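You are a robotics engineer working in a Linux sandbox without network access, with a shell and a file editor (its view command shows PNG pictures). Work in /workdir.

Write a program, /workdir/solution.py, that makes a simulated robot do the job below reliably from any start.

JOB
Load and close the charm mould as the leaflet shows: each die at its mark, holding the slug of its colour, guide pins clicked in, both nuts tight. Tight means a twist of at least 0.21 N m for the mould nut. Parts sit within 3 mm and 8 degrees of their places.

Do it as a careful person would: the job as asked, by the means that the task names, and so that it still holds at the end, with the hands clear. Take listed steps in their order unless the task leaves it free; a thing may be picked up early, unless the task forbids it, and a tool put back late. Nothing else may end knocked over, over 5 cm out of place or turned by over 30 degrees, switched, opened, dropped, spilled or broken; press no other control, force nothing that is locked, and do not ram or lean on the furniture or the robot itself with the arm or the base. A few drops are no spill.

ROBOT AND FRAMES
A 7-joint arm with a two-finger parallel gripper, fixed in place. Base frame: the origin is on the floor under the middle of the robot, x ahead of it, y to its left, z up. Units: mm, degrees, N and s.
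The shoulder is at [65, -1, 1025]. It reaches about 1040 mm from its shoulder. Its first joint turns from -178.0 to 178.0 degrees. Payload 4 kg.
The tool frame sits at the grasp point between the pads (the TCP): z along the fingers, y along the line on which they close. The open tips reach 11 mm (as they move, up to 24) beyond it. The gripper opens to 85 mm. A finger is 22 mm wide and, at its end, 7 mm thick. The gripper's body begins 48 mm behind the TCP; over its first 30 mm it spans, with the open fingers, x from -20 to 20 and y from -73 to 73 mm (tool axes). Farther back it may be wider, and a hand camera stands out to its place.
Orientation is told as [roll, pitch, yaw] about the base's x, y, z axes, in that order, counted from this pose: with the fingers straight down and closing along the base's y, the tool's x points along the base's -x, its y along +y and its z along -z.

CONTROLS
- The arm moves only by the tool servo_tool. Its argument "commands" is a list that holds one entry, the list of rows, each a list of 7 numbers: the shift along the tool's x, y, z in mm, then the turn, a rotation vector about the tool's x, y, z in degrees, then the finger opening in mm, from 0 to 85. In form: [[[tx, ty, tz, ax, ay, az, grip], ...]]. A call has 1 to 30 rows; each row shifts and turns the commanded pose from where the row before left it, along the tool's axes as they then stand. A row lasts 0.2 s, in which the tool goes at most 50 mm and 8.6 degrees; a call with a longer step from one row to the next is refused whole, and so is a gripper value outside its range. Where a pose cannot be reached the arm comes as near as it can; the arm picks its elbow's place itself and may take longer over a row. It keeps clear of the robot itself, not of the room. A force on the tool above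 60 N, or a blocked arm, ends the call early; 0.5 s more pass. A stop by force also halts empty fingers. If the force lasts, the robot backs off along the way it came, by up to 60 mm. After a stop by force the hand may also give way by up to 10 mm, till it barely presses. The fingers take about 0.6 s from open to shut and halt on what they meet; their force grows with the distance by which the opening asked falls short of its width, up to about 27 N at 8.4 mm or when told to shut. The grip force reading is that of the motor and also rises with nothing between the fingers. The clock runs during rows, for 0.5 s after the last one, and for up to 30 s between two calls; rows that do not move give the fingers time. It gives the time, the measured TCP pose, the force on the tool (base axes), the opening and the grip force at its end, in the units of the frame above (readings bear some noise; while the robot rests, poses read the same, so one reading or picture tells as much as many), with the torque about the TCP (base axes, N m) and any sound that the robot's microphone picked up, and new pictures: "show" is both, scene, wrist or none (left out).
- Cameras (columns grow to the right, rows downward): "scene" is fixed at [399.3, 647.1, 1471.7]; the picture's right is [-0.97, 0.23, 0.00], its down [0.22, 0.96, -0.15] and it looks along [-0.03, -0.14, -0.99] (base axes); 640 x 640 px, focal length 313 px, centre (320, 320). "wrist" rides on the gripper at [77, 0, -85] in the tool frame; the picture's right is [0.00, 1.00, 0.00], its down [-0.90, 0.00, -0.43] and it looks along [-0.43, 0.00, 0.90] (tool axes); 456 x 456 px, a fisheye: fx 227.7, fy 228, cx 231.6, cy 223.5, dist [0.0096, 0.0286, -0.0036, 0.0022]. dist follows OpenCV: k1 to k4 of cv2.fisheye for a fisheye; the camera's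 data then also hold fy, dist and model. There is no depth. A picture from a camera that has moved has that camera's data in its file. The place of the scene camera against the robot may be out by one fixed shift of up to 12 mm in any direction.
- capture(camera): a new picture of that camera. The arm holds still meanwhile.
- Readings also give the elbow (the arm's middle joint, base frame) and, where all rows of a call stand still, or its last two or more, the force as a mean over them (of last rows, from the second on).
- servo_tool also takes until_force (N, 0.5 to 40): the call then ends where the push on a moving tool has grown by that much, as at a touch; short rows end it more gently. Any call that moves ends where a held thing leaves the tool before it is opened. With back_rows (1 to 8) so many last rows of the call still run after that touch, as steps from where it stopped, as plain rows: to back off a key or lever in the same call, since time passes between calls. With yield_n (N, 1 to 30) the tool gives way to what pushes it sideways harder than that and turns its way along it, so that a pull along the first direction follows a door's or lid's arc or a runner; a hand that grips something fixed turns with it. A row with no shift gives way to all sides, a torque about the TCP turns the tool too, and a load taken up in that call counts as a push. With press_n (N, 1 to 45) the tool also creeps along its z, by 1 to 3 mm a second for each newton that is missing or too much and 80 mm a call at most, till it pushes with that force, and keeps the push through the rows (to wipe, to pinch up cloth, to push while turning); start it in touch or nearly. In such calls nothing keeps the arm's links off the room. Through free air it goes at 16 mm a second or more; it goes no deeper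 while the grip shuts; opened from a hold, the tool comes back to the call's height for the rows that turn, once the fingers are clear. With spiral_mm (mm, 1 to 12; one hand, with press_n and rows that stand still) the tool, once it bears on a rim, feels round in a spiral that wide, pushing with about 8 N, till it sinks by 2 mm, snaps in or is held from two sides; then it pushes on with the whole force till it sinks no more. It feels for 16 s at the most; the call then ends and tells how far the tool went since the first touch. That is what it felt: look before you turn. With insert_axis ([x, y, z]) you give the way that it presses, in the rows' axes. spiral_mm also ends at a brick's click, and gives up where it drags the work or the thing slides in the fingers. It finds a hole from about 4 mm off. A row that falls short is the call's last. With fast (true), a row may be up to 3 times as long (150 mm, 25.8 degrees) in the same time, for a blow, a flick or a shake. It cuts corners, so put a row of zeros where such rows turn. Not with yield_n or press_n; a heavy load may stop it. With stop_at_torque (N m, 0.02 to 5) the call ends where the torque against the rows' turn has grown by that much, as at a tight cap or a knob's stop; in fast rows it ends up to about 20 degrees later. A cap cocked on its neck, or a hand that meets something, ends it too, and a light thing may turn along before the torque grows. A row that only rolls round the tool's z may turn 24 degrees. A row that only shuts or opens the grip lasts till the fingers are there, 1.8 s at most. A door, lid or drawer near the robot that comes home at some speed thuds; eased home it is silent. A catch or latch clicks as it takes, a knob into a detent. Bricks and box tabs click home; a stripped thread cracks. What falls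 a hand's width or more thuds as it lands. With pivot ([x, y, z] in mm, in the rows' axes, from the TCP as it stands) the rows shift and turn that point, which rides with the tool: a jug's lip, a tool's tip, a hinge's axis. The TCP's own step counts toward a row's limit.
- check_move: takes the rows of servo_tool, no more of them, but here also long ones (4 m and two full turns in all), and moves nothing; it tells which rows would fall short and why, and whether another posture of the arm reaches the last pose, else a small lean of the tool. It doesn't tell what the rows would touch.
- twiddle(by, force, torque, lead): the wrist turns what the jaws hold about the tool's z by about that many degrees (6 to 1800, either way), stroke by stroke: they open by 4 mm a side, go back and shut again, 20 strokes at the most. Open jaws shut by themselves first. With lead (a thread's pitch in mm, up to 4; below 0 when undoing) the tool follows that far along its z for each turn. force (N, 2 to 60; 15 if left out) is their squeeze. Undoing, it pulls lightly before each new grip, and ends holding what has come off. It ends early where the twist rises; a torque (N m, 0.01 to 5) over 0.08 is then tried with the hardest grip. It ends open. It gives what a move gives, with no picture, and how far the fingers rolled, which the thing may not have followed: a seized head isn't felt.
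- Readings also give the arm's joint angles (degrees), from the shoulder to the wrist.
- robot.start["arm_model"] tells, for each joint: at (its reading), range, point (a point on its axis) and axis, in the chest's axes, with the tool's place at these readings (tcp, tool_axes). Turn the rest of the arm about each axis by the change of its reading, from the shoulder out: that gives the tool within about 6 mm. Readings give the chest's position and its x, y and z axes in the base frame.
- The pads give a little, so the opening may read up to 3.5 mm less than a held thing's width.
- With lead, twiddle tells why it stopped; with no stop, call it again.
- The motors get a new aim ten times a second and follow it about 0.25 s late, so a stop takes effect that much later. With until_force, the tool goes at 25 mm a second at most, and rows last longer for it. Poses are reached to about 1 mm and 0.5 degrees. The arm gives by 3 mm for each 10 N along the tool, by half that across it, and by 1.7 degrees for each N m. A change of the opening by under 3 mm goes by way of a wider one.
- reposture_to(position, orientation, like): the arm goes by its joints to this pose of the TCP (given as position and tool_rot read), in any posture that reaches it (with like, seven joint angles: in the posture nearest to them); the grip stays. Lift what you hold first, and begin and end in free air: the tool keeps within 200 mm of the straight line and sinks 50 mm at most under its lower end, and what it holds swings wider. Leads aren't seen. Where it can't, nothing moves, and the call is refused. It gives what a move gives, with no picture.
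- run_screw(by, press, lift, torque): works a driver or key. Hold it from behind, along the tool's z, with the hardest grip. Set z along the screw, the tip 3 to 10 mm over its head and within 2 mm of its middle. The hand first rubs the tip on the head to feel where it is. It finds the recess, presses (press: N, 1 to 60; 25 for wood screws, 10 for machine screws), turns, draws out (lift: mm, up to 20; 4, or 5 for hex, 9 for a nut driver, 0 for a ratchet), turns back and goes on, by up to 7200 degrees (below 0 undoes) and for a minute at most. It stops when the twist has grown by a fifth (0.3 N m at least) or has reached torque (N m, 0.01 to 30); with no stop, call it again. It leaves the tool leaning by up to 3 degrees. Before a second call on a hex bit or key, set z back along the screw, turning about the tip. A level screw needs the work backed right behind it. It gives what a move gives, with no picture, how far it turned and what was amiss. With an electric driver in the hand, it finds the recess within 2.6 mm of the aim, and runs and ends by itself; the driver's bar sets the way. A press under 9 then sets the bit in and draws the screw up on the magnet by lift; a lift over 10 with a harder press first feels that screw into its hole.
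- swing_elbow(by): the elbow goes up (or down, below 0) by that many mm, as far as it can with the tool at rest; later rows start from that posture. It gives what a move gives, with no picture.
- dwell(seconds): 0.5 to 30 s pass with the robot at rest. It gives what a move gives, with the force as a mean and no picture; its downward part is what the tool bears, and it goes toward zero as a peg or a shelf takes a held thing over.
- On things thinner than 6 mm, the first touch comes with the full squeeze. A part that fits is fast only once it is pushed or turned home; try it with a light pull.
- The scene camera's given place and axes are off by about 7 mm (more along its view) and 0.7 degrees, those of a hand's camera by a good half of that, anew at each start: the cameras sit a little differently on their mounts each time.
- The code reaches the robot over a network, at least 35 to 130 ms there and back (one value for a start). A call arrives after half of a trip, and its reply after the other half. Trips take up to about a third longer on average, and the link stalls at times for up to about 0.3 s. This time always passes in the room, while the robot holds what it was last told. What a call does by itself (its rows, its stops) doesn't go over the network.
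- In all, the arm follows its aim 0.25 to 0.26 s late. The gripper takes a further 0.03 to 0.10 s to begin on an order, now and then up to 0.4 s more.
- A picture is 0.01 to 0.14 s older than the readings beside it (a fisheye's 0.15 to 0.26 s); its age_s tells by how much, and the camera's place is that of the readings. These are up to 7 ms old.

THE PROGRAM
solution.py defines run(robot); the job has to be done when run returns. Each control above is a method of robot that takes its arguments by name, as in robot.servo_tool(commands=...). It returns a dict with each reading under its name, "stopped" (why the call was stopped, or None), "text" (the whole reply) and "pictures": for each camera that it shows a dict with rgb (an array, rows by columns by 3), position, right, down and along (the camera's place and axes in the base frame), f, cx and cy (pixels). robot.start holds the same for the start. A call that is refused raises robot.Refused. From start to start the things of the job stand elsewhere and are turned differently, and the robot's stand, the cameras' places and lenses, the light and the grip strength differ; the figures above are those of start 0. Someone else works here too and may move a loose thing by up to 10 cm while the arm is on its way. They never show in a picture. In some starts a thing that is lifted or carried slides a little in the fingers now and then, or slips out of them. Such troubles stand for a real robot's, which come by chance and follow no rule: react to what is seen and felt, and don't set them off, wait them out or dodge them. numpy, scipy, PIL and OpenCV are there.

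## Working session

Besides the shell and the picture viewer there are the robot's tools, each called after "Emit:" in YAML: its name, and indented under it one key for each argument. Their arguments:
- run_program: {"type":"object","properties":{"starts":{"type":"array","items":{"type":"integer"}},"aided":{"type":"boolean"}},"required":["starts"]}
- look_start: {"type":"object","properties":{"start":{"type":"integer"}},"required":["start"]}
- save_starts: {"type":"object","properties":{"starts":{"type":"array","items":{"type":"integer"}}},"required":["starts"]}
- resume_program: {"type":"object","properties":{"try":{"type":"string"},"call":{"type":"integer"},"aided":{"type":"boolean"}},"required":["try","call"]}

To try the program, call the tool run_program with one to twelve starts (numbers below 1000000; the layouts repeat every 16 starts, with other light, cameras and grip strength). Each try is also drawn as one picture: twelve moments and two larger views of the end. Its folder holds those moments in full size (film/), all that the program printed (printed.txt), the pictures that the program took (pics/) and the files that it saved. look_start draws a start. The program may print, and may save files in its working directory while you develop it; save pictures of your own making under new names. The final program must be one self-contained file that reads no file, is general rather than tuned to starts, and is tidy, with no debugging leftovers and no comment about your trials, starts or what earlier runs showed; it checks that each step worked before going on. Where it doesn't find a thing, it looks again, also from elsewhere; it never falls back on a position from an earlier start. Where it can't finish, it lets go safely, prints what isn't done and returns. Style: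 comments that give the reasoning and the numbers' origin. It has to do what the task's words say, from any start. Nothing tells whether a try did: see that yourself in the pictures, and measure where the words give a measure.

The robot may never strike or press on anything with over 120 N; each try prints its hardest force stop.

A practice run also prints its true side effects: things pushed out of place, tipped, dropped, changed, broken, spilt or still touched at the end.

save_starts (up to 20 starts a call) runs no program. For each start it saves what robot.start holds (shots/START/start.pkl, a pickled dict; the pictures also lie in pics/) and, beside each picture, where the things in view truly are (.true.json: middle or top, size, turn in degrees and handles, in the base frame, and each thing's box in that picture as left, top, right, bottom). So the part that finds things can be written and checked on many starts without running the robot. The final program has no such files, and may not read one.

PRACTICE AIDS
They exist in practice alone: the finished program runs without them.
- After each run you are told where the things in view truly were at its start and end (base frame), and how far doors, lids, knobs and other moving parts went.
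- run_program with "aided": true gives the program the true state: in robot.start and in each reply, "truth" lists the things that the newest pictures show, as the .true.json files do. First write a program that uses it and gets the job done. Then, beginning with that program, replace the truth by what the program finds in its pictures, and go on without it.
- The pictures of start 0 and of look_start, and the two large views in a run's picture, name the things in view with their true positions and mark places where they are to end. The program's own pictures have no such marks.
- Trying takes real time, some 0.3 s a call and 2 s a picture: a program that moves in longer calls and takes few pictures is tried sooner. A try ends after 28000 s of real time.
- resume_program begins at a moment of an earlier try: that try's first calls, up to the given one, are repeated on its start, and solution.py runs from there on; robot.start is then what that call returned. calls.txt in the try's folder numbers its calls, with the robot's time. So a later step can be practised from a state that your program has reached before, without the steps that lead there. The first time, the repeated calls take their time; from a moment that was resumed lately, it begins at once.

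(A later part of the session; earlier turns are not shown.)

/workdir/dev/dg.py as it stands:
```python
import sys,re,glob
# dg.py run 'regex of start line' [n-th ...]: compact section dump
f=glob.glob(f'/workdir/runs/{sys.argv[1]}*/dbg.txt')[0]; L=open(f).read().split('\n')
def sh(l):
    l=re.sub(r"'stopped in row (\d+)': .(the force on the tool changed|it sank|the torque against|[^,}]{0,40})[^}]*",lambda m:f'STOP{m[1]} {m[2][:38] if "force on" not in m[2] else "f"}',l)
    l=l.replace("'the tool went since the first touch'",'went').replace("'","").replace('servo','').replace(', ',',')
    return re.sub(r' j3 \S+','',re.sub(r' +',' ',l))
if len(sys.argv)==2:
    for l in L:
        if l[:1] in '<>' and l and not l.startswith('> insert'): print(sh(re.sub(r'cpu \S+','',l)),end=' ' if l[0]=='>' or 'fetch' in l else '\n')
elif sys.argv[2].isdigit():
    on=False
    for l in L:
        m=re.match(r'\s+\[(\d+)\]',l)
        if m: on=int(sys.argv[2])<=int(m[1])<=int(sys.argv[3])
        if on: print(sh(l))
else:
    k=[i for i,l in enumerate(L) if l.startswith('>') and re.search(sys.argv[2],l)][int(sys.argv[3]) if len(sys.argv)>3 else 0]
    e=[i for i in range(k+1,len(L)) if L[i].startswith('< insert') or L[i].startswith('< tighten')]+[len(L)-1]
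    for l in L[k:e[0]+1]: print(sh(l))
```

```bash
cd /workdir/dev; for s in 48 53 50 56 62 54; do d=../runs/013_start$s; echo $s $(stat -c %y $d/solution.py $d/log.pkl $d/film.png | cut -c12-19) $(ls $d/pics/*.png | wc -l); done; python3 dg.py 013_start56 237 312 | grep -E "stop_at|until|\] [0-9.]+ 3 " | sed -e 's/{stop_at_torque: 0.3}//' | cut -c1-200
```

```text
48 20:03:52 20:17:44 00:00:00 69
53 20:04:23 20:43:09 00:00:00 76
50 20:03:52 20:18:18 00:00:00 70
56 20:04:25 21:08:13 00:00:00 74
62 20:03:52 21:36:36 00:00:00 74
54 20:03:52 20:15:37 00:00:00 67
 [238] 461.3 1 {until_force: 5} [170.3,427.2,878.8] [-0.6,-0.2,-8.1] F [1.0,-0.7,-0.8] T [-0.04,0.01,0.05] w 34.9 
 [240] 468.0 26  [166.8,426.2,878.4] [0.0,-0.3,160.0] F [-5.46,-1.14,0.11] T [0.08,0.07,0.01] w 28.1 
 [244] 481.5 26  [166.0,426.7,878.3] [0.2,-0.3,159.5] F [-4.91,0.45,-0.28] T [0.14,0.22,0.0] w 26.2 
 [248] 495.1 26  [166.6,426.3,879.1] [0.1,-0.3,159.6] F [-2.65,2.17,0.3] T [0.08,0.14,0.0] w 26.0 
 [252] 508.4 26  [167.6,426.0,876.9] [0.1,-0.3,159.4] F [-2.64,-1.46,0.03] T [0.08,0.02,-0.01] w 26.3 
 [256] 521.6 26  [168.8,425.3,876.4] [-0.1,-0.2,159.6] F [2.7,-2.21,0.22] T [0.02,0.0,0.02] w 26.2 
 [260] 534.8 26  [168.5,425.5,876.4] [0.0,-0.1,159.8] F [0.64,-0.64,0.09] T [-0.02,-0.01,0.01] w 25.9 
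 [264] 547.9 26  [169.6,425.1,875.2] [0.0,-0.2,159.1] F [3.12,-0.68,-0.25] T [0.09,-0.04,0.05] w 25.6 
 [268] 561.9 26  [168.4,425.4,874.8] [-0.1,-0.1,159.7] F [-0.44,0.06,-0.41] T [0.08,0.0,-0.05] w 25.9 
 [272] 576.4 26  [168.2,425.3,873.6] [-0.1,-0.2,159.8] F [0.15,0.03,-0.59] T [0.02,0.01,-0.03] w 26.3 
 [276] 590.2 26  [168.9,425.1,873.3] [-0.2,-0.3,159.4] F [-0.14,-0.21,0.02] T [-0.01,0.03,-0.03] w 26.1 
 [280] 604.5 26  [168.9,425.1,872.4] [-0.1,-0.3,159.5] F [0.45,-0.2,-0.49] T [0.05,-0.01,-0.06] w 26.0 
 [284] 619.2 26  [167.9,425.5,871.8] [-0.1,-0.2,159.7] F [-0.08,0.51,-0.36] T [0.03,-0.04,-0.03] w 25.7 
 [288] 633.0 26  [167.7,425.9,871.1] [0.0,-0.2,159.5] F [-1.93,-2.19,0.16] T [0.02,0.0,0.06] w 25.5 
 [292] 647.1 26  [167.9,425.4,870.5] [-0.1,-0.2,159.6] F [-2.62,1.62,-0.31] T [-0.03,0.03,0.04] w 26.1 
 [296] 658.5 26  [168.7,425.7,870.8] [-0.1,-0.3,-129.6] F [-0.3,-0.5,0.3] T [0.02,0.01,0.07] w 26.1 {STOP17 the torque grew by the amount asked; t} 
 [297] 659.7 3 [168.7,425.7,870.8] [-0.2,-0.3,-129.6] F [0.31,0.21,0.15] T [-0.03,-0.04,0.04] w 26.1 
 [301] 666.3 26  [167.1,425.6,871.2] [0.2,0.0,-12.0] F [0.4,0.4,0.2] T [-0.01,-0.05,0.04] w 28.1 {STOP2 the torque grew by the amount asked; t} 
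 [302] 667.4 3 [167.1,425.6,871.2] [0.2,0.0,-12.0] F [-0.13,0.25,-0.2] T [-0.06,-0.01,0.0] w 28.1 
 [306] 672.3 26  [168.0,425.9,871.2] [0.0,0.1,-39.0] F [-0.3,-0.8,-0.9] T [-0.04,-0.04,0.0] w 26.1 {STOP6 the torque grew by the amount asked; t} 
 [307] 673.4 3 [168.0,425.9,871.2] [0.0,0.1,-39.0] F [-0.7,0.63,-0.19] T [-0.01,0.01,0.0] w 26.1 
 [309] 675.5 3 [168.1,425.3,907.1] [0.1,0.2,-39.1] F [-0.4,-0.3,0.2] T [0.05,-0.01,-0.03] w 35.2 
```

```bash
cd /workdir/dev; python3 dg.py 013_start56 171 181 | cut -c1-200; python3 dg.py 013_start56 340 554 | grep -E "stop_at" | sed -e 's/{stop_at_torque: 0.3}//' | cut -c1-200 | awk 'NR%6==1'
```

```text
 [171] 327.7 1 [518.1,322.3,874.1] [0.4,-0.4,-44.8] F [-0.5,0.8,-3.7] T [0.01,0.02,0.04] w 18.1 
 [172] 331.1 14 [311.3,443.2,914.4] [-0.3,0.1,-136.0] F [0.24,-0.23,-3.85] T [-0.01,-0.02,0.02] w 18.1 PIC
 fit plate 0.76 moved [-0.71 -0.46 0.7 ] [ 0.09 -0.11 -0.1 ] err[-0.3 0.1 -0.1] tilt 0/1 yaw-0.1
 fit plate 0.76 moved [-0.77 -0.52 0.83] [ 0.1 -0.11 -0.11] err[-0.3 0.1 0. ] tilt 0/1 yaw-0.1
 fit base 0.81 moved [ 0.88 -0.11 -0.04] [-0.01 0. -0.54] err[ 1.1 0.1 -0.1] tilt 0/0 yaw-0.2
 [173] 333.2 6 [238.3,516.6,911.9] [-0.1,-0.3,-136.0] F [0.0,-0.4,-2.9] T [0.03,-0.04,0.02] w 18.1 
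 [174] 334.1 2 [238.4,517.0,898.9] [-0.1,-0.3,-136.0] F [-0.3,0.0,-2.9] T [0.01,-0.01,0.0] w 18.1 
 [175] 335.3 11 {until_force: 3.5} [239.3,517.1,894.8] [-0.1,-0.2,-136.1] F [-0.3,-0.9,-2.9] T [0.12,-0.02,0.02] w 18.1 {STOP3 f} 
 [176] 341.9 30 {press_n: 2.5} [239.1,517.2,883.6] [-0.6,-0.7,-135.7] F [-1.28,1.42,-1.54] T [-0.11,0.3,0.13] w 18.1 
 [177] 348.4 30 {press_n: 2.5} [238.8,517.0,865.1] [-0.2,0.0,-135.8] F [-1.12,0.31,-3.43] T [0.04,-0.01,0.1] w 18.1 
 [178] 355.0 30 {press_n: 2.5} [238.8,516.4,861.7] [-0.5,-0.5,-135.7] F [-1.39,-0.03,-0.42] T [0.0,0.05,0.09] w 18.1 
 [179] 355.9 1 [239.1,516.6,860.9] [-0.2,-0.4,-135.8] F [0.21,-0.05,0.25] T [0.0,-0.03,0.02] w 25.4 
 [180] 357.7 6 [238.5,516.7,909.5] [-0.2,-0.4,-135.9] F [-0.23,0.17,0.1] T [-0.02,-0.02,0.03] w 25.4 PIC
 fit base 0.77 moved [ 0.71 1.45 -0. ] [-0. 0. 0.46] err[ 1.8 1.6 -0.1] tilt 0/0 yaw0.2
 fit plate 0.64 moved [-0.81 -1.44 -0.2 ] [-0.1 0.43 -0.18] err[ 0.1 0.1 -0.8] tilt 1/0 yaw0.0
< insert cpu 0.59 short 0.8 off [ 1.58 0.47 -0.2 ] [-0.23 -0.38 -0.18]
> fetch collar call 181
 [181] 362.7 16 [498.1,92.5,867.1] [-1.9,-14.4,-137.4] F [0.71,-0.49,0.17] T [0.01,0.03,-0.01] w 30.4 PIC
 fit collar 0.75 moved [-0.21 -0.27 -0.04] [-0.02 0.01 2.27] err[ 0.1 -0.6 0.1] tilt 3/0
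 [343] 786.6 26  [304.1,606.8,874.2] [-0.2,0.1,151.8] F [-0.23,-0.08,0.12] T [0.01,0.05,0.02] w 26.0 
 [367] 866.5 26  [304.7,607.1,871.5] [-0.3,-0.2,151.8] F [-0.17,-0.09,-0.01] T [0.0,-0.02,0.03] w 25.9 
 [391] 945.7 26  [304.6,606.3,871.1] [-0.2,-0.1,151.8] F [0.05,0.1,-0.12] T [0.02,0.01,0.0] w 25.9 
 [415] 1025.7 26  [304.2,606.7,870.9] [-0.2,-0.1,151.2] F [-0.07,0.03,0.12] T [-0.03,0.01,-0.01] w 25.5 
 [439] 1105.4 26  [304.9,606.6,871.8] [-0.1,-0.1,151.5] F [-0.27,-0.33,2.41] T [0.03,-0.03,0.01] w 25.8 
 [463] 1185.1 26  [304.3,606.7,871.5] [-0.3,0.1,151.3] F [0.27,-0.11,0.09] T [0.01,0.05,-0.01] w 25.7 
 [487] 1264.8 26  [304.5,606.7,871.7] [-0.2,0.1,151.1] F [-2.27,1.01,0.26] T [0.06,0.03,-0.01] w 25.7 
 [511] 1344.3 26  [304.9,606.4,871.6] [0.1,-0.2,150.9] F [-0.5,0.01,1.83] T [0.03,0.02,0.01] w 27.0 
 [535] 1423.8 26  [304.8,606.4,871.9] [-0.1,0.0,150.9] F [0.07,0.18,0.24] T [0.01,0.02,-0.03] w 27.9 
```

```bash
cd /workdir/dev; ls -la . src; wc -l src/*.py hook*.py; cat src/a_basics.py src/b_arm.py
```

```text
.:
total 78432
drwxr-xr-x 3 agent agent     4096 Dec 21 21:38 .
drwxr-xr-x 8 agent agent     4096 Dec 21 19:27 ..
-rw-r--r-- 1 agent agent    59494 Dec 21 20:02 all.py
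-rwxr-xr-x 1 agent agent      114 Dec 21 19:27 build.sh
-rw-r--r-- 1 agent agent     1004 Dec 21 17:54 c1.py
-rw-r--r-- 1 agent agent     1652 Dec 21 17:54 c2.py
-rw-r--r-- 1 agent agent     1689 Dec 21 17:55 c3.py
-rw-r--r-- 1 agent agent     2387 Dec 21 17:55 c4.py
-rw-r--r-- 1 agent agent     1873 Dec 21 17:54 cam.py
-rw-r--r-- 1 agent agent      932 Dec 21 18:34 d1.py
-rw-r--r-- 1 agent agent     1028 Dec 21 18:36 d2.py
-rw-r--r-- 1 agent agent     1020 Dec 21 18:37 d3.py
-rw-r--r-- 1 agent agent     2190 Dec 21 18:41 d4.py
-rw-r--r-- 1 agent agent      895 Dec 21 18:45 d5.py
-rw-r--r-- 1 agent agent     1198 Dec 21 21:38 dg.py
-rw-r--r-- 1 agent agent     2249 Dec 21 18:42 e1.py
-rw-r--r-- 1 agent agent      919 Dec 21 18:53 f1.py
-rw-r--r-- 1 agent agent      828 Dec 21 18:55 f2.py
-rw-r--r-- 1 agent agent     1882 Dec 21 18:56 f3.py
-rw-r--r-- 1 agent agent      596 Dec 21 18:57 f4.py
-rw-r--r-- 1 agent agent     1383 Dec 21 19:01 f5.py
-rw-r--r-- 1 agent agent     1576 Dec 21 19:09 f6.py
-rw-r--r-- 1 agent agent      941 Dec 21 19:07 f7.py
-rw-r--r-- 1 agent agent      669 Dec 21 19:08 f8.py
-rw-r--r-- 1 agent agent     1174 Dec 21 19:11 f9.py
-rw-r--r-- 1 agent agent      994 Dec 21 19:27 fake.py
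-rw-r--r-- 1 agent agent      648 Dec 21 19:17 g1.py
-rw-r--r-- 1 agent agent      746 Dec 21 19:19 g2.py
-rw-r--r-- 1 agent agent      381 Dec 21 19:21 g3.py
-rw-r--r-- 1 agent agent     1311 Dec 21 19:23 g4.py
-rw-r--r-- 1 agent agent     1489 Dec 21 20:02 g5.py
-rw-r--r-- 1 agent agent      535 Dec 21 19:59 g6.py
-rw-r--r-- 1 agent agent      845 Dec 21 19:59 g7.py
-rw-r--r-- 1 agent agent      789 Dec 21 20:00 g8.py
-rw-r--r-- 1 agent agent     3883 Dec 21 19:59 hook.py
-rw-r--r-- 1 agent agent     2017 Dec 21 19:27 hook1.py
-rw-r--r-- 1 agent agent     1509 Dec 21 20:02 hook2.py
-rw-r--r-- 1 agent agent     1407 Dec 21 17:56 l1.py
-rw-r--r-- 1 agent agent     4040 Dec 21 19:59 lib.py
-rw-r--r-- 1 agent agent      613 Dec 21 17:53 lm.py
-rw-r--r-- 1 agent agent      512 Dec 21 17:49 mont.py
-rw-r--r-- 1 agent agent 79860255 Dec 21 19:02 pads.pkl
-rw-r--r-- 1 agent agent   177699 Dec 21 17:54 pairs.pkl
drwxr-xr-x 2 agent agent     4096 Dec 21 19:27 src
-rw-r--r-- 1 agent agent      612 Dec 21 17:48 x1.py
-rw-r--r-- 1 agent agent     1084 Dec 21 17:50 x2.py
-rw-r--r-- 1 agent agent      894 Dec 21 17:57 x3.py
-rw-r--r-- 1 agent agent     1364 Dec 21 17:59 x4.py
-rw-r--r-- 1 agent agent     1631 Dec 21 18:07 x5.py
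-rw-r--r-- 1 agent agent     2267 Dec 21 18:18 x6.py
-rw-r--r-- 1 agent agent     3104 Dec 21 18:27 x7.py
-rw-r--r-- 1 agent agent     1613 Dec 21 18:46 x8.py
-rw-r--r-- 1 agent agent     3870 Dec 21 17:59 xlib.py

src:
total 80
drwxr-xr-x 2 agent agent  4096 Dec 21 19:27 .
drwxr-xr-x 3 agent agent  4096 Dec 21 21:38 ..
-rw-r--r-- 1 agent agent  2650 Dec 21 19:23 a_basics.py
-rw-r--r-- 1 agent agent  6319 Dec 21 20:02 b_arm.py
-rw-r--r-- 1 agent agent  6556 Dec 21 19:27 c_shapes.py
-rw-r--r-- 1 agent agent 11110 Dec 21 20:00 d_vision.py
-rw-r--r-- 1 agent agent  9803 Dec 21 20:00 e_search.py
-rw-r--r-- 1 agent agent  7342 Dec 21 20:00 f_plan.py
-rw-r--r-- 1 agent agent  6875 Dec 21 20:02 g_bench.py
-rw-r--r-- 1 agent agent  8839 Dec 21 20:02 h_job.py
   98 src/a_basics.py
  128 src/b_arm.py
  127 src/c_shapes.py
  199 src/d_vision.py
  177 src/e_search.py
  148 src/f_plan.py
  133 src/g_bench.py
  176 src/h_job.py
   58 hook.py
   33 hook1.py
   24 hook2.py
 1301 total
"""Loads and closes the charm mould.

The wrist camera is calibrated on the scene itself, every part is found by its colour and measured by
fitting its outline in several pictures, each grip is planned against a height map of what stands
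around, and each placing is checked by touch and by a picture. Units: mm, degrees, N, N m.
"""
import functools
import itertools

import cv2
import numpy as np
from scipy import ndimage
from scipy.optimize import least_squares
from scipy.spatial.transform import Rotation

X, Y, UP = np.eye(3)
FINGERS_DOWN = np.diag([-1.0, 1.0, -1.0])


class Setback(Exception):
    """A step went wrong in a way that a fresh look and another try may cure."""


def turn(axis, degrees):
    """Rotation matrices about an axis; degrees may be an array."""
    vectors = np.multiply.outer(np.asarray(degrees, float), np.asarray(axis, float))
    return Rotation.from_rotvec(vectors.reshape(-1, 3), degrees=True).as_matrix().reshape(*vectors.shape, 3)


def rotvec(matrix):
    return Rotation.from_matrix(matrix).as_rotvec(degrees=True)


def norm(v):
    return np.linalg.norm(v, axis=-1)


def unit(v):
    return v / (norm(v)[..., None] + 1e-12)


def dot(a, b):
    return np.sum(a * b, axis=-1)


def wrap(degrees):
    return (degrees + 180.0) % 360.0 - 180.0


def angle(a, b):
    return np.degrees(np.arccos(np.clip(dot(unit(a), unit(b)), -1.0, 1.0)))


def angle_about(axis, a, b):
    return np.degrees(np.arctan2(dot(np.cross(a, b), axis), dot(a, b)))


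def heading(v):
    return np.degrees(np.arctan2(v[..., 1], v[..., 0]))


def swing(a, b):
    """The smallest turn that takes direction a to direction b."""
    return turn(unit(np.cross(a, b)), angle(a, b))


def ramp(value, zero, one):
    return np.clip((value - zero) / (one - zero), 0.0, 1.0)


def hand_axes(yaw, lean=0.0):
    """Fingers down, leaning about their closing line; a positive lean lifts the camera."""
    return turn(UP, yaw) @ turn(Y, lean) @ FINGERS_DOWN


class Pose:
    """A place and three axes (the columns of R). Called on points, it carries them out of its frame."""

    def __init__(self, p, R=np.eye(3)):
        self.p, self.R = np.array(p, float), np.array(R, float)

    def __call__(self, points):
        return np.asarray(points, float) @ self.R.T + self.p

    def __matmul__(self, other):
        return Pose(self(other.p), self.R @ other.R)

    def __add__(self, shift):
        return Pose(self.p + shift, self.R)

    @property
    def inverse(self):
        return Pose(-self.p @ self.R, self.R.T)

    def turned(self, rotation, about):
        return Pose(about + rotation @ (self.p - about), rotation @ self.R)


# ---------------------------------------------------------------------------------------------- arm

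def tool_pose(reply):
    return Pose(reply["position"], Rotation.from_euler("xyz", reply["tool_rot"], degrees=True).as_matrix() @ FINGERS_DOWN)


class Arm:
    """Absolute moves on top of servo_tool's relative rows."""

    def __init__(self, robot):
        self.robot = robot
        self.reply = robot.start
        self.opening, self.heard = 85.0, ""
        self.aim = self.pose
        model = robot.start["arm_model"]
        joints = np.array(model["point"], float)
        self.shoulder = np.array([*joints[0, :2], joints[1, 2]]) + robot.start["chest position"]
        self.upper = norm(joints[3] - joints[1])
        self.fore = norm(joints[5] - joints[3])
        self.hand = norm(np.array(model["tcp"]) - joints[5])

    @property
    def pose(self):
        return tool_pose(self.reply)

    @property
    def width(self):
        return self.reply["grip_width"]

    def bearing(self, p):
        return heading(p - self.shoulder)

    def posture(self, p, R):
        """Joint angles for tool poses with the elbow straight up, and the reach left over."""
        tool = R[..., 2]
        wrist = p - self.hand * tool - self.shoulder
        span = np.minimum(norm(wrist), self.upper + self.fore - 1e-3)
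        at_shoulder = np.arccos((self.upper ** 2 + span ** 2 - self.fore ** 2) / (2 * self.upper * span))
        at_elbow = np.arccos((span ** 2 - self.upper ** 2 - self.fore ** 2) / (2 * self.upper * self.fore))
        lift = np.radians(angle(wrist, UP)) - at_shoulder
        out = unit(wrist * [1, 1, 0])
        fore = np.sin(lift + at_elbow)[..., None] * out + np.cos(lift + at_elbow)[..., None] * UP
        hinge = unit(np.cross(fore, tool))
        joints = [heading(wrist), np.degrees(lift), 0 * lift, np.degrees(at_elbow),
                  angle_about(-fore, np.cross(UP, out), hinge), angle(fore, tool),
                  angle_about(-tool, hinge, -R[..., 1])]
        return np.stack(joints, -1), self.upper + self.fore - norm(wrist)

    def strain(self, p, R):
        """0 for an easy pose, growing toward the joints' limits, infinite beyond them."""
        joints, spare = self.posture(p, R)
        q = np.abs(joints)
        near = np.stack([ramp(spare, 45, 8), ramp(q[..., 3], 125, 140), ramp(q[..., 4], 50, 100),
                         ramp(q[..., 5], 30, 12), ramp(q[..., 5], 100, 113), ramp(q[..., 6], 100, 155)])
        return np.where(near.max(0) < 1, (near ** 2).sum(0), np.inf)

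    def unwound_yaw(self, pose):
        """The hand's yaw, counted so that it never jumps across the last joint's gap."""
        yaw = heading(swing(pose.R[:, 2], -UP) @ pose.R[:, 1]) - 90
        middle = self.bearing(pose.p) - 180
        return middle + wrap(yaw - middle)

    def path(self, start, end, step=48.0, degrees=8.2):
        """Poses along the straight line, spaced within a row's limits of 50 mm and 8.6 degrees."""
        yaw0, yaw1 = self.unwound_yaw(start), self.unwound_yaw(end)
        tilt0, tilt1 = (rotvec(swing(-UP, pose.R[:, 2])) for pose in (start, end))
        for count in itertools.count(max(int(np.ceil(norm(end.p - start.p) / step)), int(abs(yaw1 - yaw0) / 2 / degrees), 1)):
            share = np.linspace(0, 1, count + 1)
            axes = Rotation.from_rotvec(tilt0 + share[:, None] * (tilt1 - tilt0), degrees=True).as_matrix() \
                @ hand_axes(yaw0 + share * (yaw1 - yaw0))
            if norm(rotvec(axes[1:] @ axes[:-1].transpose(0, 2, 1))).max() <= degrees:
                return [Pose(start.p + s * (end.p - start.p), R) for s, R in zip(share[1:], axes[1:])]

    def follow(self, poses, still=0, opening=None, **options):
        """Goes through the poses and then rests for some rows, in which the fingers go to the opening."""
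        rows, last = [], self.aim
        for pose in poses:
            step = last.inverse @ pose
            rows.append([*step.p, *rotvec(step.R), self.opening])
            last = pose
        if opening is not None:
            self.opening = float(np.clip(opening, 0, 85))
        rows += [[0] * 6 + [self.opening]] * still
        show = options.pop("show", "none")
        for k in range(0, len(rows), 30):
            self.reply = self.robot.servo_tool(commands=[[[float(v) for v in row] for row in rows[k:k + 30]]],
                                               show=show if k + 30 >= len(rows) else "none", **options)
            self.heard += self.reply.get("heard", "")
            if self.reply["stopped"] or any("out of reach" in key for key in self.reply):
                self.aim = self.pose
                return False
        # Pressing and feeling shift the commanded pose unseen; the arm follows to about 1 mm otherwise.
        self.aim = last if norm(self.pose.p - last.p) < 2.5 else self.pose
        return True

    def move(self, pose, step=48.0, **options):
        return self.follow(self.path(self.aim, pose, step), **options)

    def shift(self, by, step=48.0, **options):
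        return self.move(self.aim + by, step, **options)

    def grip(self, opening):
        self.follow([], still=1, opening=opening)

    def settle(self, goal):
        """Goes to the pose. The joints stick and slip by about 0.7 mm, so only a larger miss is worth mending."""
        went = self.move(goal, step=20, still=1)
        off = goal.p - self.pose.p
        return went and (norm(off[:2]) < 0.8 or self.shift(0.7 * off, still=1))

    def press(self, newtons, down, poses=(), **options):
        """Pushes along the direction with a steady force, at rest or through the poses."""
        self.follow(poses, still=3, press_n=newtons, insert_axis=(down @ self.aim.R).tolist(), **options)
        self.aim = self.pose

    def square_elbow(self):
        """Turning the hand lets the elbow creep sideways, toward the post on the robot's stand."""
        pose, swivel = self.pose, self.reply["joint angles"][2]
        if -40 < swivel < 22:
            return
        try:
            self.reply = self.robot.reposture_to(position=self.reply["position"], orientation=self.reply["tool_rot"],
                                                 like=self.posture(pose.p, pose.R)[0].tolist())
        except self.robot.Refused:
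            return
        self.aim = self.pose
```

```bash
cd /workdir/dev; cat src/c_shapes.py src/d_vision.py
```

```text
# ------------------------------------------------------------------------------------------- shapes

class Solid:
    """A box, or an upright cylinder if it is given two sizes (diameter, height)."""

    def __init__(self, size, at=(0, 0, 0), colour=None, outlined=True):
        self.round = len(size) == 2
        self.half = np.array([size[0], size[-2], size[-1]]) / 2
        self.at, self.colour, self.outlined = np.array(at, float), colour, outlined
        rim = ring(2, 0, count=24)[:-1, :2] if self.round else square(2, 2, 0)[:-1, :2]
        self.corners = self.at + self.half * np.array([[x, y, z] for z in (-1, 1) for x, y in rim])

    def distance(self, points):
        """Negative inside."""
        q = np.abs(points - self.at)
        if self.round:
            return np.maximum(np.hypot(q[..., 0], q[..., 1]) - self.half[0], q[..., 2] - self.half[2])
        return (q - self.half).max(-1)

    def skin(self, step):
        ticks = [np.linspace(-h, h, int(np.ceil(2 * h / step)) + 1) for h in self.half]
        points = np.stack(np.meshgrid(*ticks), -1).reshape(-1, 3) + self.at
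        depth = -self.distance(points)
        return points[(depth > -0.3) & (depth < 0.7 * step)]


def ring(diameter, z, x=0.0, y=0.0, count=16):
    a = np.linspace(0, 2 * np.pi, count + 1)
    return np.c_[x + diameter / 2 * np.cos(a), y + diameter / 2 * np.sin(a), z + 0 * a]


def square(length, width, z, x=0.0):
    return np.array([[x + i * length / 2, j * width / 2, z] for i, j in ((1, 1), (-1, 1), (-1, -1), (1, -1), (1, 1))])


def along(line, step):
    """Evenly spaced points on a polyline, and its direction at each."""
    pieces = np.diff(line, axis=0)
    run = np.r_[0, np.cumsum(norm(pieces))]
    count = max(int(run[-1] / step), 8)
    at = (np.arange(count) + 0.5) * run[-1] / count
    k = np.searchsorted(run, at) - 1
    return line[k] + unit(pieces[k]) * (at - run[k])[:, None], unit(pieces[k])


class Kind:
    """A sort of thing: its solids, the rims drawn on its faces, and how it is gripped.

    width is what the jaws close on, top the upper end of that piece, and bite how far the fingertips
    may reach down it without meeting what the thing stands on or is set into. seat is its height over
    the base's top face when it is home, and depth how far it sinks from the first touch to there.
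    """

    def __init__(self, name, solids, rims=(), width=0.0, top=0.0, bite=0.0, seat=0.0, depth=0.0, step=3.0, sure=0.65):
        self.name, self.solids, self.rims, self.step = name, solids, rims, step
        self.width, self.top, self.bite, self.seat, self.depth, self.sure = width, top, bite, seat, depth, sure
        self.round = solids[0].round
        self.corners = np.vstack([solid.corners for solid in solids])
        self.radius = norm(self.corners).max()
        self.skin = np.vstack([solid.skin(1.0 if self.radius < 50 else 1.4) for solid in solids])


# Sizes measured on the kit with the calibrated wrist camera and the jaws. The base's frame lies in its
# top face with the marks toward -y; the plate's in the middle of its slab.
POCKETS = (-72.0, -24.0, 24.0, 72.0)
MARK_Y = -32.5
PIN_HOLES = ((-108.0, 20.0), (108.0, -20.0))
STUDS = ((-112.0, -17.0), (112.0, 17.0))
SOCKETS = ((145.0, 70.0), (145.0, 15.0))
BASE_HEIGHT, STUD_TOP = 26.0, 57.5
COLOURS = ("red", "yellow", "blue", "green")

BASE = Kind("base", [Solid((260, 96, BASE_HEIGHT), (0, 0, -BASE_HEIGHT / 2), outlined=False)]
            + [Solid((8, STUD_TOP), (x, y, STUD_TOP / 2)) for x, y in STUDS],
            [square(260, 96, 0)] + [square(33.4, 33.4, 0, x) for x in POCKETS]
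            + [ring(10.5, 0, x, y) for x, y in PIN_HOLES], step=5.0)
BOARD = Kind("board", [Solid((370, 200, 9), colour="wood")]
             + [Solid((19, 14), (x, y, 11.5), outlined=False) for x, y in SOCKETS], step=8.0)
LEAFLET = Kind("leaflet", [Solid((420, 4, 270))], step=12.0)
DIE = Kind("die", [Solid((32, 32, 23), colour="own")], [ring(23, 11.5)], width=32, top=11.5, bite=10.5,
           seat=1.0, depth=10.5)
SLUG = Kind("slug", [Solid((20.6, 15), colour="own")], width=20.6, top=7.5, bite=8.5, seat=15.0, depth=5.0, step=2.0)
PIN = Kind("pin", [Solid((10, 56))], [ring(9.4, 28), ring(9.4, -28)], width=10, top=28, bite=20, seat=18.0, depth=10.0,
           sure=0.5)
PLATE = Kind("plate", [Solid((256, 68, 8), outlined=False), Solid((68, 18, 22), (0, 0, 15), colour="dark")],
             [square(256, 68, 4)] + [ring(11.4, 4, x, y) for x, y in PIN_HOLES]
             + [ring(9.5, 4, x, y) for x, y in STUDS], width=18, top=26, bite=19, seat=26.5, depth=35.0,
             step=5.0, sure=0.55)
COLLAR = Kind("collar", [Solid((19.6, 10), colour="dark")], width=19.6, top=5, bite=8.5, seat=35.5, depth=27.0, step=2.0)
NUT = Kind("nut", [Solid((27.4, 11), colour="brass")], [ring(8, 5.5), ring(8, -5.5)], width=27.4, top=5.5,
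           bite=9.5, seat=53.5, depth=9.5, step=2.5)


class Thing:
    def __init__(self, kind, pose, colour=None):
        self.kind, self.pose, self.colour = kind, pose, colour
        self.score = 0.0

    def __str__(self):
        return f"{self.colour} {self.kind.name}" if self.colour else self.kind.name

    def distance(self, points):
        local = self.pose.inverse(points)
        return np.min([solid.distance(local) for solid in self.kind.solids], axis=0)


def fingertip(opening):
    """How far the tips reach past the TCP: they swing on 57 mm links, 11 mm when open and 24 at most."""
    return np.sqrt(57.15 ** 2 - (opening / 2 - 5.8) ** 2) - 33.0


def hand_pieces(opening):
    """The hand as convex pieces in the tool frame. Each runs between two rectangles (x0, x1, y0, y1, z)."""
    inner, tip = opening / 2, fingertip(opening)
    pieces = [[(-20, 20, -inner - 31, inner + 31, -48), (-38, 38, -inner - 31, inner + 31, -80)],
              [(-58, 44, -44, 44, -85), (-58, 44, -44, 44, -145)],      # coupling and cable box
              [(-42, 42, -42, 42, -145), (-42, 42, -42, 42, -310)],     # wrist
              [(40, 88, -48, 48, -130), (40, 88, -48, 48, -170)],       # the arm's own camera housing
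              [(60, 100, -22, 22, -80), (60, 104, -22, 22, -120)]]      # the wrist camera
    for side in (-1, 1):
        knuckle = (-14, 14, side * inner, side * (inner + 31), tip - 47)
        pieces += [[(-11, 11, side * inner, side * (inner + 7), tip), knuckle],
                   [knuckle, (-20, 20, 0, side * (inner + 31), -48)]]
    return [np.array([[[[x, y, z] for y in (y0, y1)] for x in (x0, x1)] for x0, x1, y0, y1, z in piece], float)
            for piece in pieces]


# ------------------------------------------------------------------------------------------- vision

def colour_maps(rgb):
    """How surely each pixel has each of the kit's colours, from 0 to 1.

    The limits lie between the kit's hues and saturations: wood stays under 0.5 in saturation and brass
    over 0.6; steel and table are nearly colourless and serve for the white balance.
    """
    _, sat, val = cv2.split(cv2.cvtColor(rgb, cv2.COLOR_RGB2HSV))
    neutral = (sat < 0.2) & (val > 0.45) & (val < 0.97)
    if neutral.sum() > 2000:
        cast = rgb[neutral].mean(0)
        rgb = rgb * (cast.mean() / cast) ** 0.7
    hue, sat, val = cv2.split(cv2.cvtColor(cv2.GaussianBlur(rgb, (0, 0), 0.6), cv2.COLOR_RGB2HSV))

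    def tint(middle, reach, pale, full):
        return ramp(np.abs(wrap(hue - middle)), reach + 5, reach) * ramp(sat, pale, full) * ramp(val, 0.08, 0.16)

    # Glare pales the yellow parts, but leaves their hue apart from wood's.
    maps = {"red": tint(0, 14, 0.3, 0.45), "blue": tint(221, 14, 0.26, 0.4), "green": tint(128, 26, 0.2, 0.34),
            "yellow": np.maximum(tint(53, 11, 0.44, 0.58), tint(57, 9, 0.22, 0.34)), "brass": tint(39, 9, 0.47, 0.6),
            "wood": tint(37, 10, 0.17, 0.27), "dark": ramp(val, 0.46, 0.3) * ramp(sat * val, 0.16, 0.1),
            "grey": ramp(sat, 0.34, 0.2) * ramp(val, 0.2, 0.3)}
    return {name: (values * 255).astype(np.uint8) for name, values in maps.items()}


class View:
    """One picture of the wrist camera (an OpenCV fisheye)."""

    def __init__(self, reply, mount):
        picture = reply["pictures"]["wrist"]
        self.rgb = picture["rgb"].astype(np.float32) / 255
        self.focal = np.array([picture["f"], picture["fy"]])
        self.centre = np.array([picture["cx"], picture["cy"]])
        self.bend = np.r_[picture["dist"][::-1], 1.0]
        # The TCP reading and the picture's own axes are the steady readings; the mount links them to the lens.
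        self.rider = Pose(reply["position"], np.array([picture[key] for key in ("right", "down", "along")]).T)
        self.tool = tool_pose(reply)
        self.camera = self.rider @ mount
        self.maps = colour_maps(self.rgb)
        self.maps["clear"] = self._clear(reply["grip_width"])

    def _clear(self, opening):
        """Set where a pixel is inside the lens's circle and not on the hand."""
        clear = np.zeros(self.rgb.shape[:2], np.uint8)
        cv2.circle(clear, self.centre.astype(int).tolist(), int(1.08 * self.focal[0]), 1, -1)
        pieces = hand_pieces(opening)
        for piece in [pieces[0], *pieces[-4:]]:
            uv = self.project(self.tool(piece.reshape(-1, 3)))
            cv2.fillConvexPoly(clear, cv2.convexHull(uv.round().astype(np.int32)), 0)
        return cv2.erode(clear, np.ones((5, 5)), borderValue=0) * np.uint8(255)

    def project(self, points):
        q = self.camera.inverse(points)
        across = np.hypot(q[..., 0], q[..., 1]) + 1e-9
        off_axis = np.arctan2(across, q[..., 2])
        return q[..., :2] * (off_axis * np.polyval(self.bend, off_axis ** 2) / across)[..., None] * self.focal + self.centre

    def rays(self, uv):
        """Unit directions in the camera's axes."""
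        flat = (uv - self.centre) / self.focal
        off_axis = bent = norm(flat)
        for _ in range(8):
            off_axis = bent / np.polyval(self.bend, off_axis ** 2)
        return np.concatenate([unit(flat) * np.sin(off_axis)[..., None], np.cos(off_axis)[..., None]], -1)

    def sample(self, name, uv):
        """The named map (or "rgb") at the pixels; uv has the shape (..., n, 2)."""
        image = self.rgb if name == "rgb" else self.maps[name]
        grid = uv.astype(np.float32).reshape(-1, uv.shape[-2], 2)
        values = (cv2.remap(image, grid, None, cv2.INTER_CUBIC) if name == "rgb"
                  else cv2.remap(image, grid, None, cv2.INTER_LINEAR) / np.float32(255))
        return values.reshape(uv.shape[:-1] + image.shape[2:])


def calibrate(views, mount):
    """Gives the views the mount at which matched features' rays meet; returns it and the points where they do.

    The camera's given place is several millimetres off, more than the parts' play.
    """
    sift = cv2.SIFT_create(contrastThreshold=0.015, enable_precise_upscale=True)
    features = []
    for view in views:
        grey = (cv2.cvtColor(view.rgb, cv2.COLOR_RGB2GRAY) * 255).astype(np.uint8)
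        mask = cv2.erode(view.maps["clear"], np.ones((13, 13)))
        spots, codes = sift.detectAndCompute(grey, mask)
        if len(spots) > 10:
            features.append((view.rider, view.rays(np.array([spot.pt for spot in spots])), codes))
    matches = [[(rider.p, rider.R, rays[k]) for (rider, rays, _), k in ((a, best.queryIdx), (b, best.trainIdx))]
               for a, b in itertools.combinations(features, 2) if norm(a[0].p - b[0].p) > 25
               for best, second in cv2.BFMatcher().knnMatch(a[2], b[2], k=2) if best.distance < 0.75 * second.distance]
    if len(matches) < 150:
        raise Setback("too little texture to calibrate the camera")
    place, axes, rays = (np.array([[side[k] for side in match] for match in matches]) for k in range(3))

    def geometry(x):
        eyes = place + axes @ (mount.p + x[:3])
        sights = np.einsum("nkij,nkj->nki", axes, rays @ (turn(x[3:], 1) @ mount.R).T)
        return eyes[:, 0], eyes[:, 1] - eyes[:, 0], sights[:, 0], sights[:, 1]

    def misses(x):
        _, baseline, first, second = geometry(x)
        a, b = np.cross(baseline, first), np.cross(baseline, second)
        return views[0].focal[0] * dot(a, second) / np.sqrt(dot(a, a) + dot(b, b))

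    x = np.zeros(6)
    for pixels in (2.0, 0.3):
        x = least_squares(misses, x, loss="cauchy", f_scale=pixels).x
    eye, baseline, first, second = geometry(x)
    across = np.cross(first, second)
    depth = dot(np.cross(baseline, second), across) / dot(across, across)
    good = (np.abs(misses(x)) < 0.6) & (norm(across) > 0.06) & (depth > 80)
    found = Pose(mount.p + x[:3], turn(x[3:], 1) @ mount.R)
    for view in views:
        view.camera = view.rider @ found
    return found, (eye + first * depth[:, None])[good]


def model_edges(thing, view, others):
    """Points on the thing's outline and rims that the view can see, their directions, and the colour inside."""
    eye = thing.pose.inverse(view.camera.p)
    lines = [(rim, None) for rim in thing.kind.rims]
    for solid in thing.kind.solids:
        if solid.outlined:
            sights = unit(solid.corners - eye)
            flat = sights @ swing(UP, sights.mean(0))
            order = cv2.convexHull((flat[:, :2] / flat[:, 2:]).astype(np.float32), returnPoints=False)[:, 0]
            lines.append((solid.corners[np.r_[order, order[0]]], thing.colour if solid.colour == "own" else solid.colour))
    samples = [along(line, thing.kind.step) for line, _ in lines]
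    points = thing.pose(np.vstack([p for p, _ in samples]))
    directions = np.vstack([d for _, d in samples]) @ thing.pose.R.T
    colours = np.concatenate([[colour or ""] * len(p) for (p, _), (_, colour) in zip(samples, lines)])
    lookout = points[:, None] + unit(view.camera.p - points)[:, None] * np.r_[2:20:3, 20:130:7][:, None]
    seen = (view.sample("clear", view.project(points)) > 0.99) & (thing.distance(lookout).min(1) > -0.5)
    for other in others:
        if other is not thing and norm(other.pose.p - thing.pose.p) < other.kind.radius + thing.kind.radius + 100:
            seen &= other.distance(lookout).min(1) > (-0.5 if other.kind.radius > 50 else 0.3)
    return points[seen], directions[seen], colours[seen]


def picture_edges(view, points, directions, colours, reach):
    """Looks up to reach pixels across each model edge for the picture's edge.

    Returns the normal of the plane through the lens and the edge found, and how distinct that is (0 to 1).
    """
    uv = view.project(points)
    run = unit(view.project(points + directions) - uv)
    out = run[:, ::-1] * [1, -1]
    offsets = np.arange(-reach - 2, reach + 2.1, 0.5)
    across = uv[:, None] + offsets[:, None] * out[:, None]
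    profile = np.mean([view.sample("rgb", across + k * run[:, None]) for k in (-1, 0, 1)], axis=0)
    slope = norm(ndimage.gaussian_filter1d(np.sqrt(np.abs(profile)), 1.3, axis=1, order=1))
    weight = np.ones_like(slope)
    for colour in set(colours) - {""}:
        own = view.sample(colour, across[colours == colour])
        weight[colours == colour, 4:-4] = np.clip(own[:, :-8] - own[:, 8:], 0, 1) * 0.9 + 0.1
    weight *= view.sample("clear", across) > 0.5
    peak = (slope >= np.roll(slope, 1, 1)) & (slope > np.roll(slope, -1, 1)) & (np.abs(offsets) <= reach)
    # Grain makes slopes of about 0.004 a sample, the kit's edges 0.015 and more.
    merit = peak * weight * np.sqrt(slope) * np.exp(-(offsets / reach) ** 2)
    k, rows = merit.argmax(1).clip(1, len(offsets) - 2), np.arange(len(uv))
    before, at, after = slope[rows, k - 1], slope[rows, k], slope[rows, k + 1]
    shift = offsets[k] + 0.25 * (after - before) / (2 * at - before - after + 1e-9)
    sights = view.rays(uv + np.clip(shift, -reach, reach)[:, None] * out) @ view.camera.R.T
    distinct = (merit[rows, k] > 0) * ramp(at, 0.004, 0.012) * ramp(weight[rows, k], -0.4, 0.55)
    return unit(np.cross(sights, directions)), distinct


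def fit(thing, views, others=(), shift=(20, 20, 20), tilt=(30, 30, 30), reaches=(5, 3, 2), frame=np.eye(3)):
    """Moves the thing till its edges lie on those in the views; its score is the share of them that then do.

    shift and tilt say how far it may be from its present pose, along and about the frame's axes.
    """
    start = thing.pose
    stiffness = np.r_[1 / np.array(shift), 1 / np.radians(tilt)]
    thing.score = 0.0
    for reach in reaches:
        found = []
        for view in views:
            points, directions, colours = model_edges(thing, view, others)
            if len(points) >= 6:
                normals, distinct = picture_edges(view, points, directions, colours, reach)
                normals *= (view.focal[0] / norm(points - view.camera.p))[:, None]
                found.append((thing.pose.inverse(points), normals, normals @ view.camera.p, distinct))
        if not found:
            break
        local, normals, offsets, distinct = map(np.concatenate, zip(*found))
        for _ in range(5):
            points = thing.pose(local)
            miss = dot(normals, points) - offsets
            weight = np.sqrt(distinct) / (1 + (miss / (0.45 * reach)) ** 2)
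            rows = np.c_[normals @ frame, np.cross(points - thing.pose.p, normals) @ frame] * weight[:, None]
            moved = np.r_[(thing.pose.p - start.p) @ frame, np.radians(rotvec(thing.pose.R @ start.R.T)) @ frame]
            step = np.linalg.solve(rows.T @ rows + np.diag(stiffness ** 2), -rows.T @ (miss * weight) - stiffness ** 2 * moved)
            thing.pose = Pose(thing.pose.p + frame @ step[:3], turn(frame @ step[3:], np.degrees(1)) @ thing.pose.R)
        thing.score = np.sum(distinct * np.exp(-(miss / 1.0) ** 2)) / (len(miss) + 2)
    return thing.score
```

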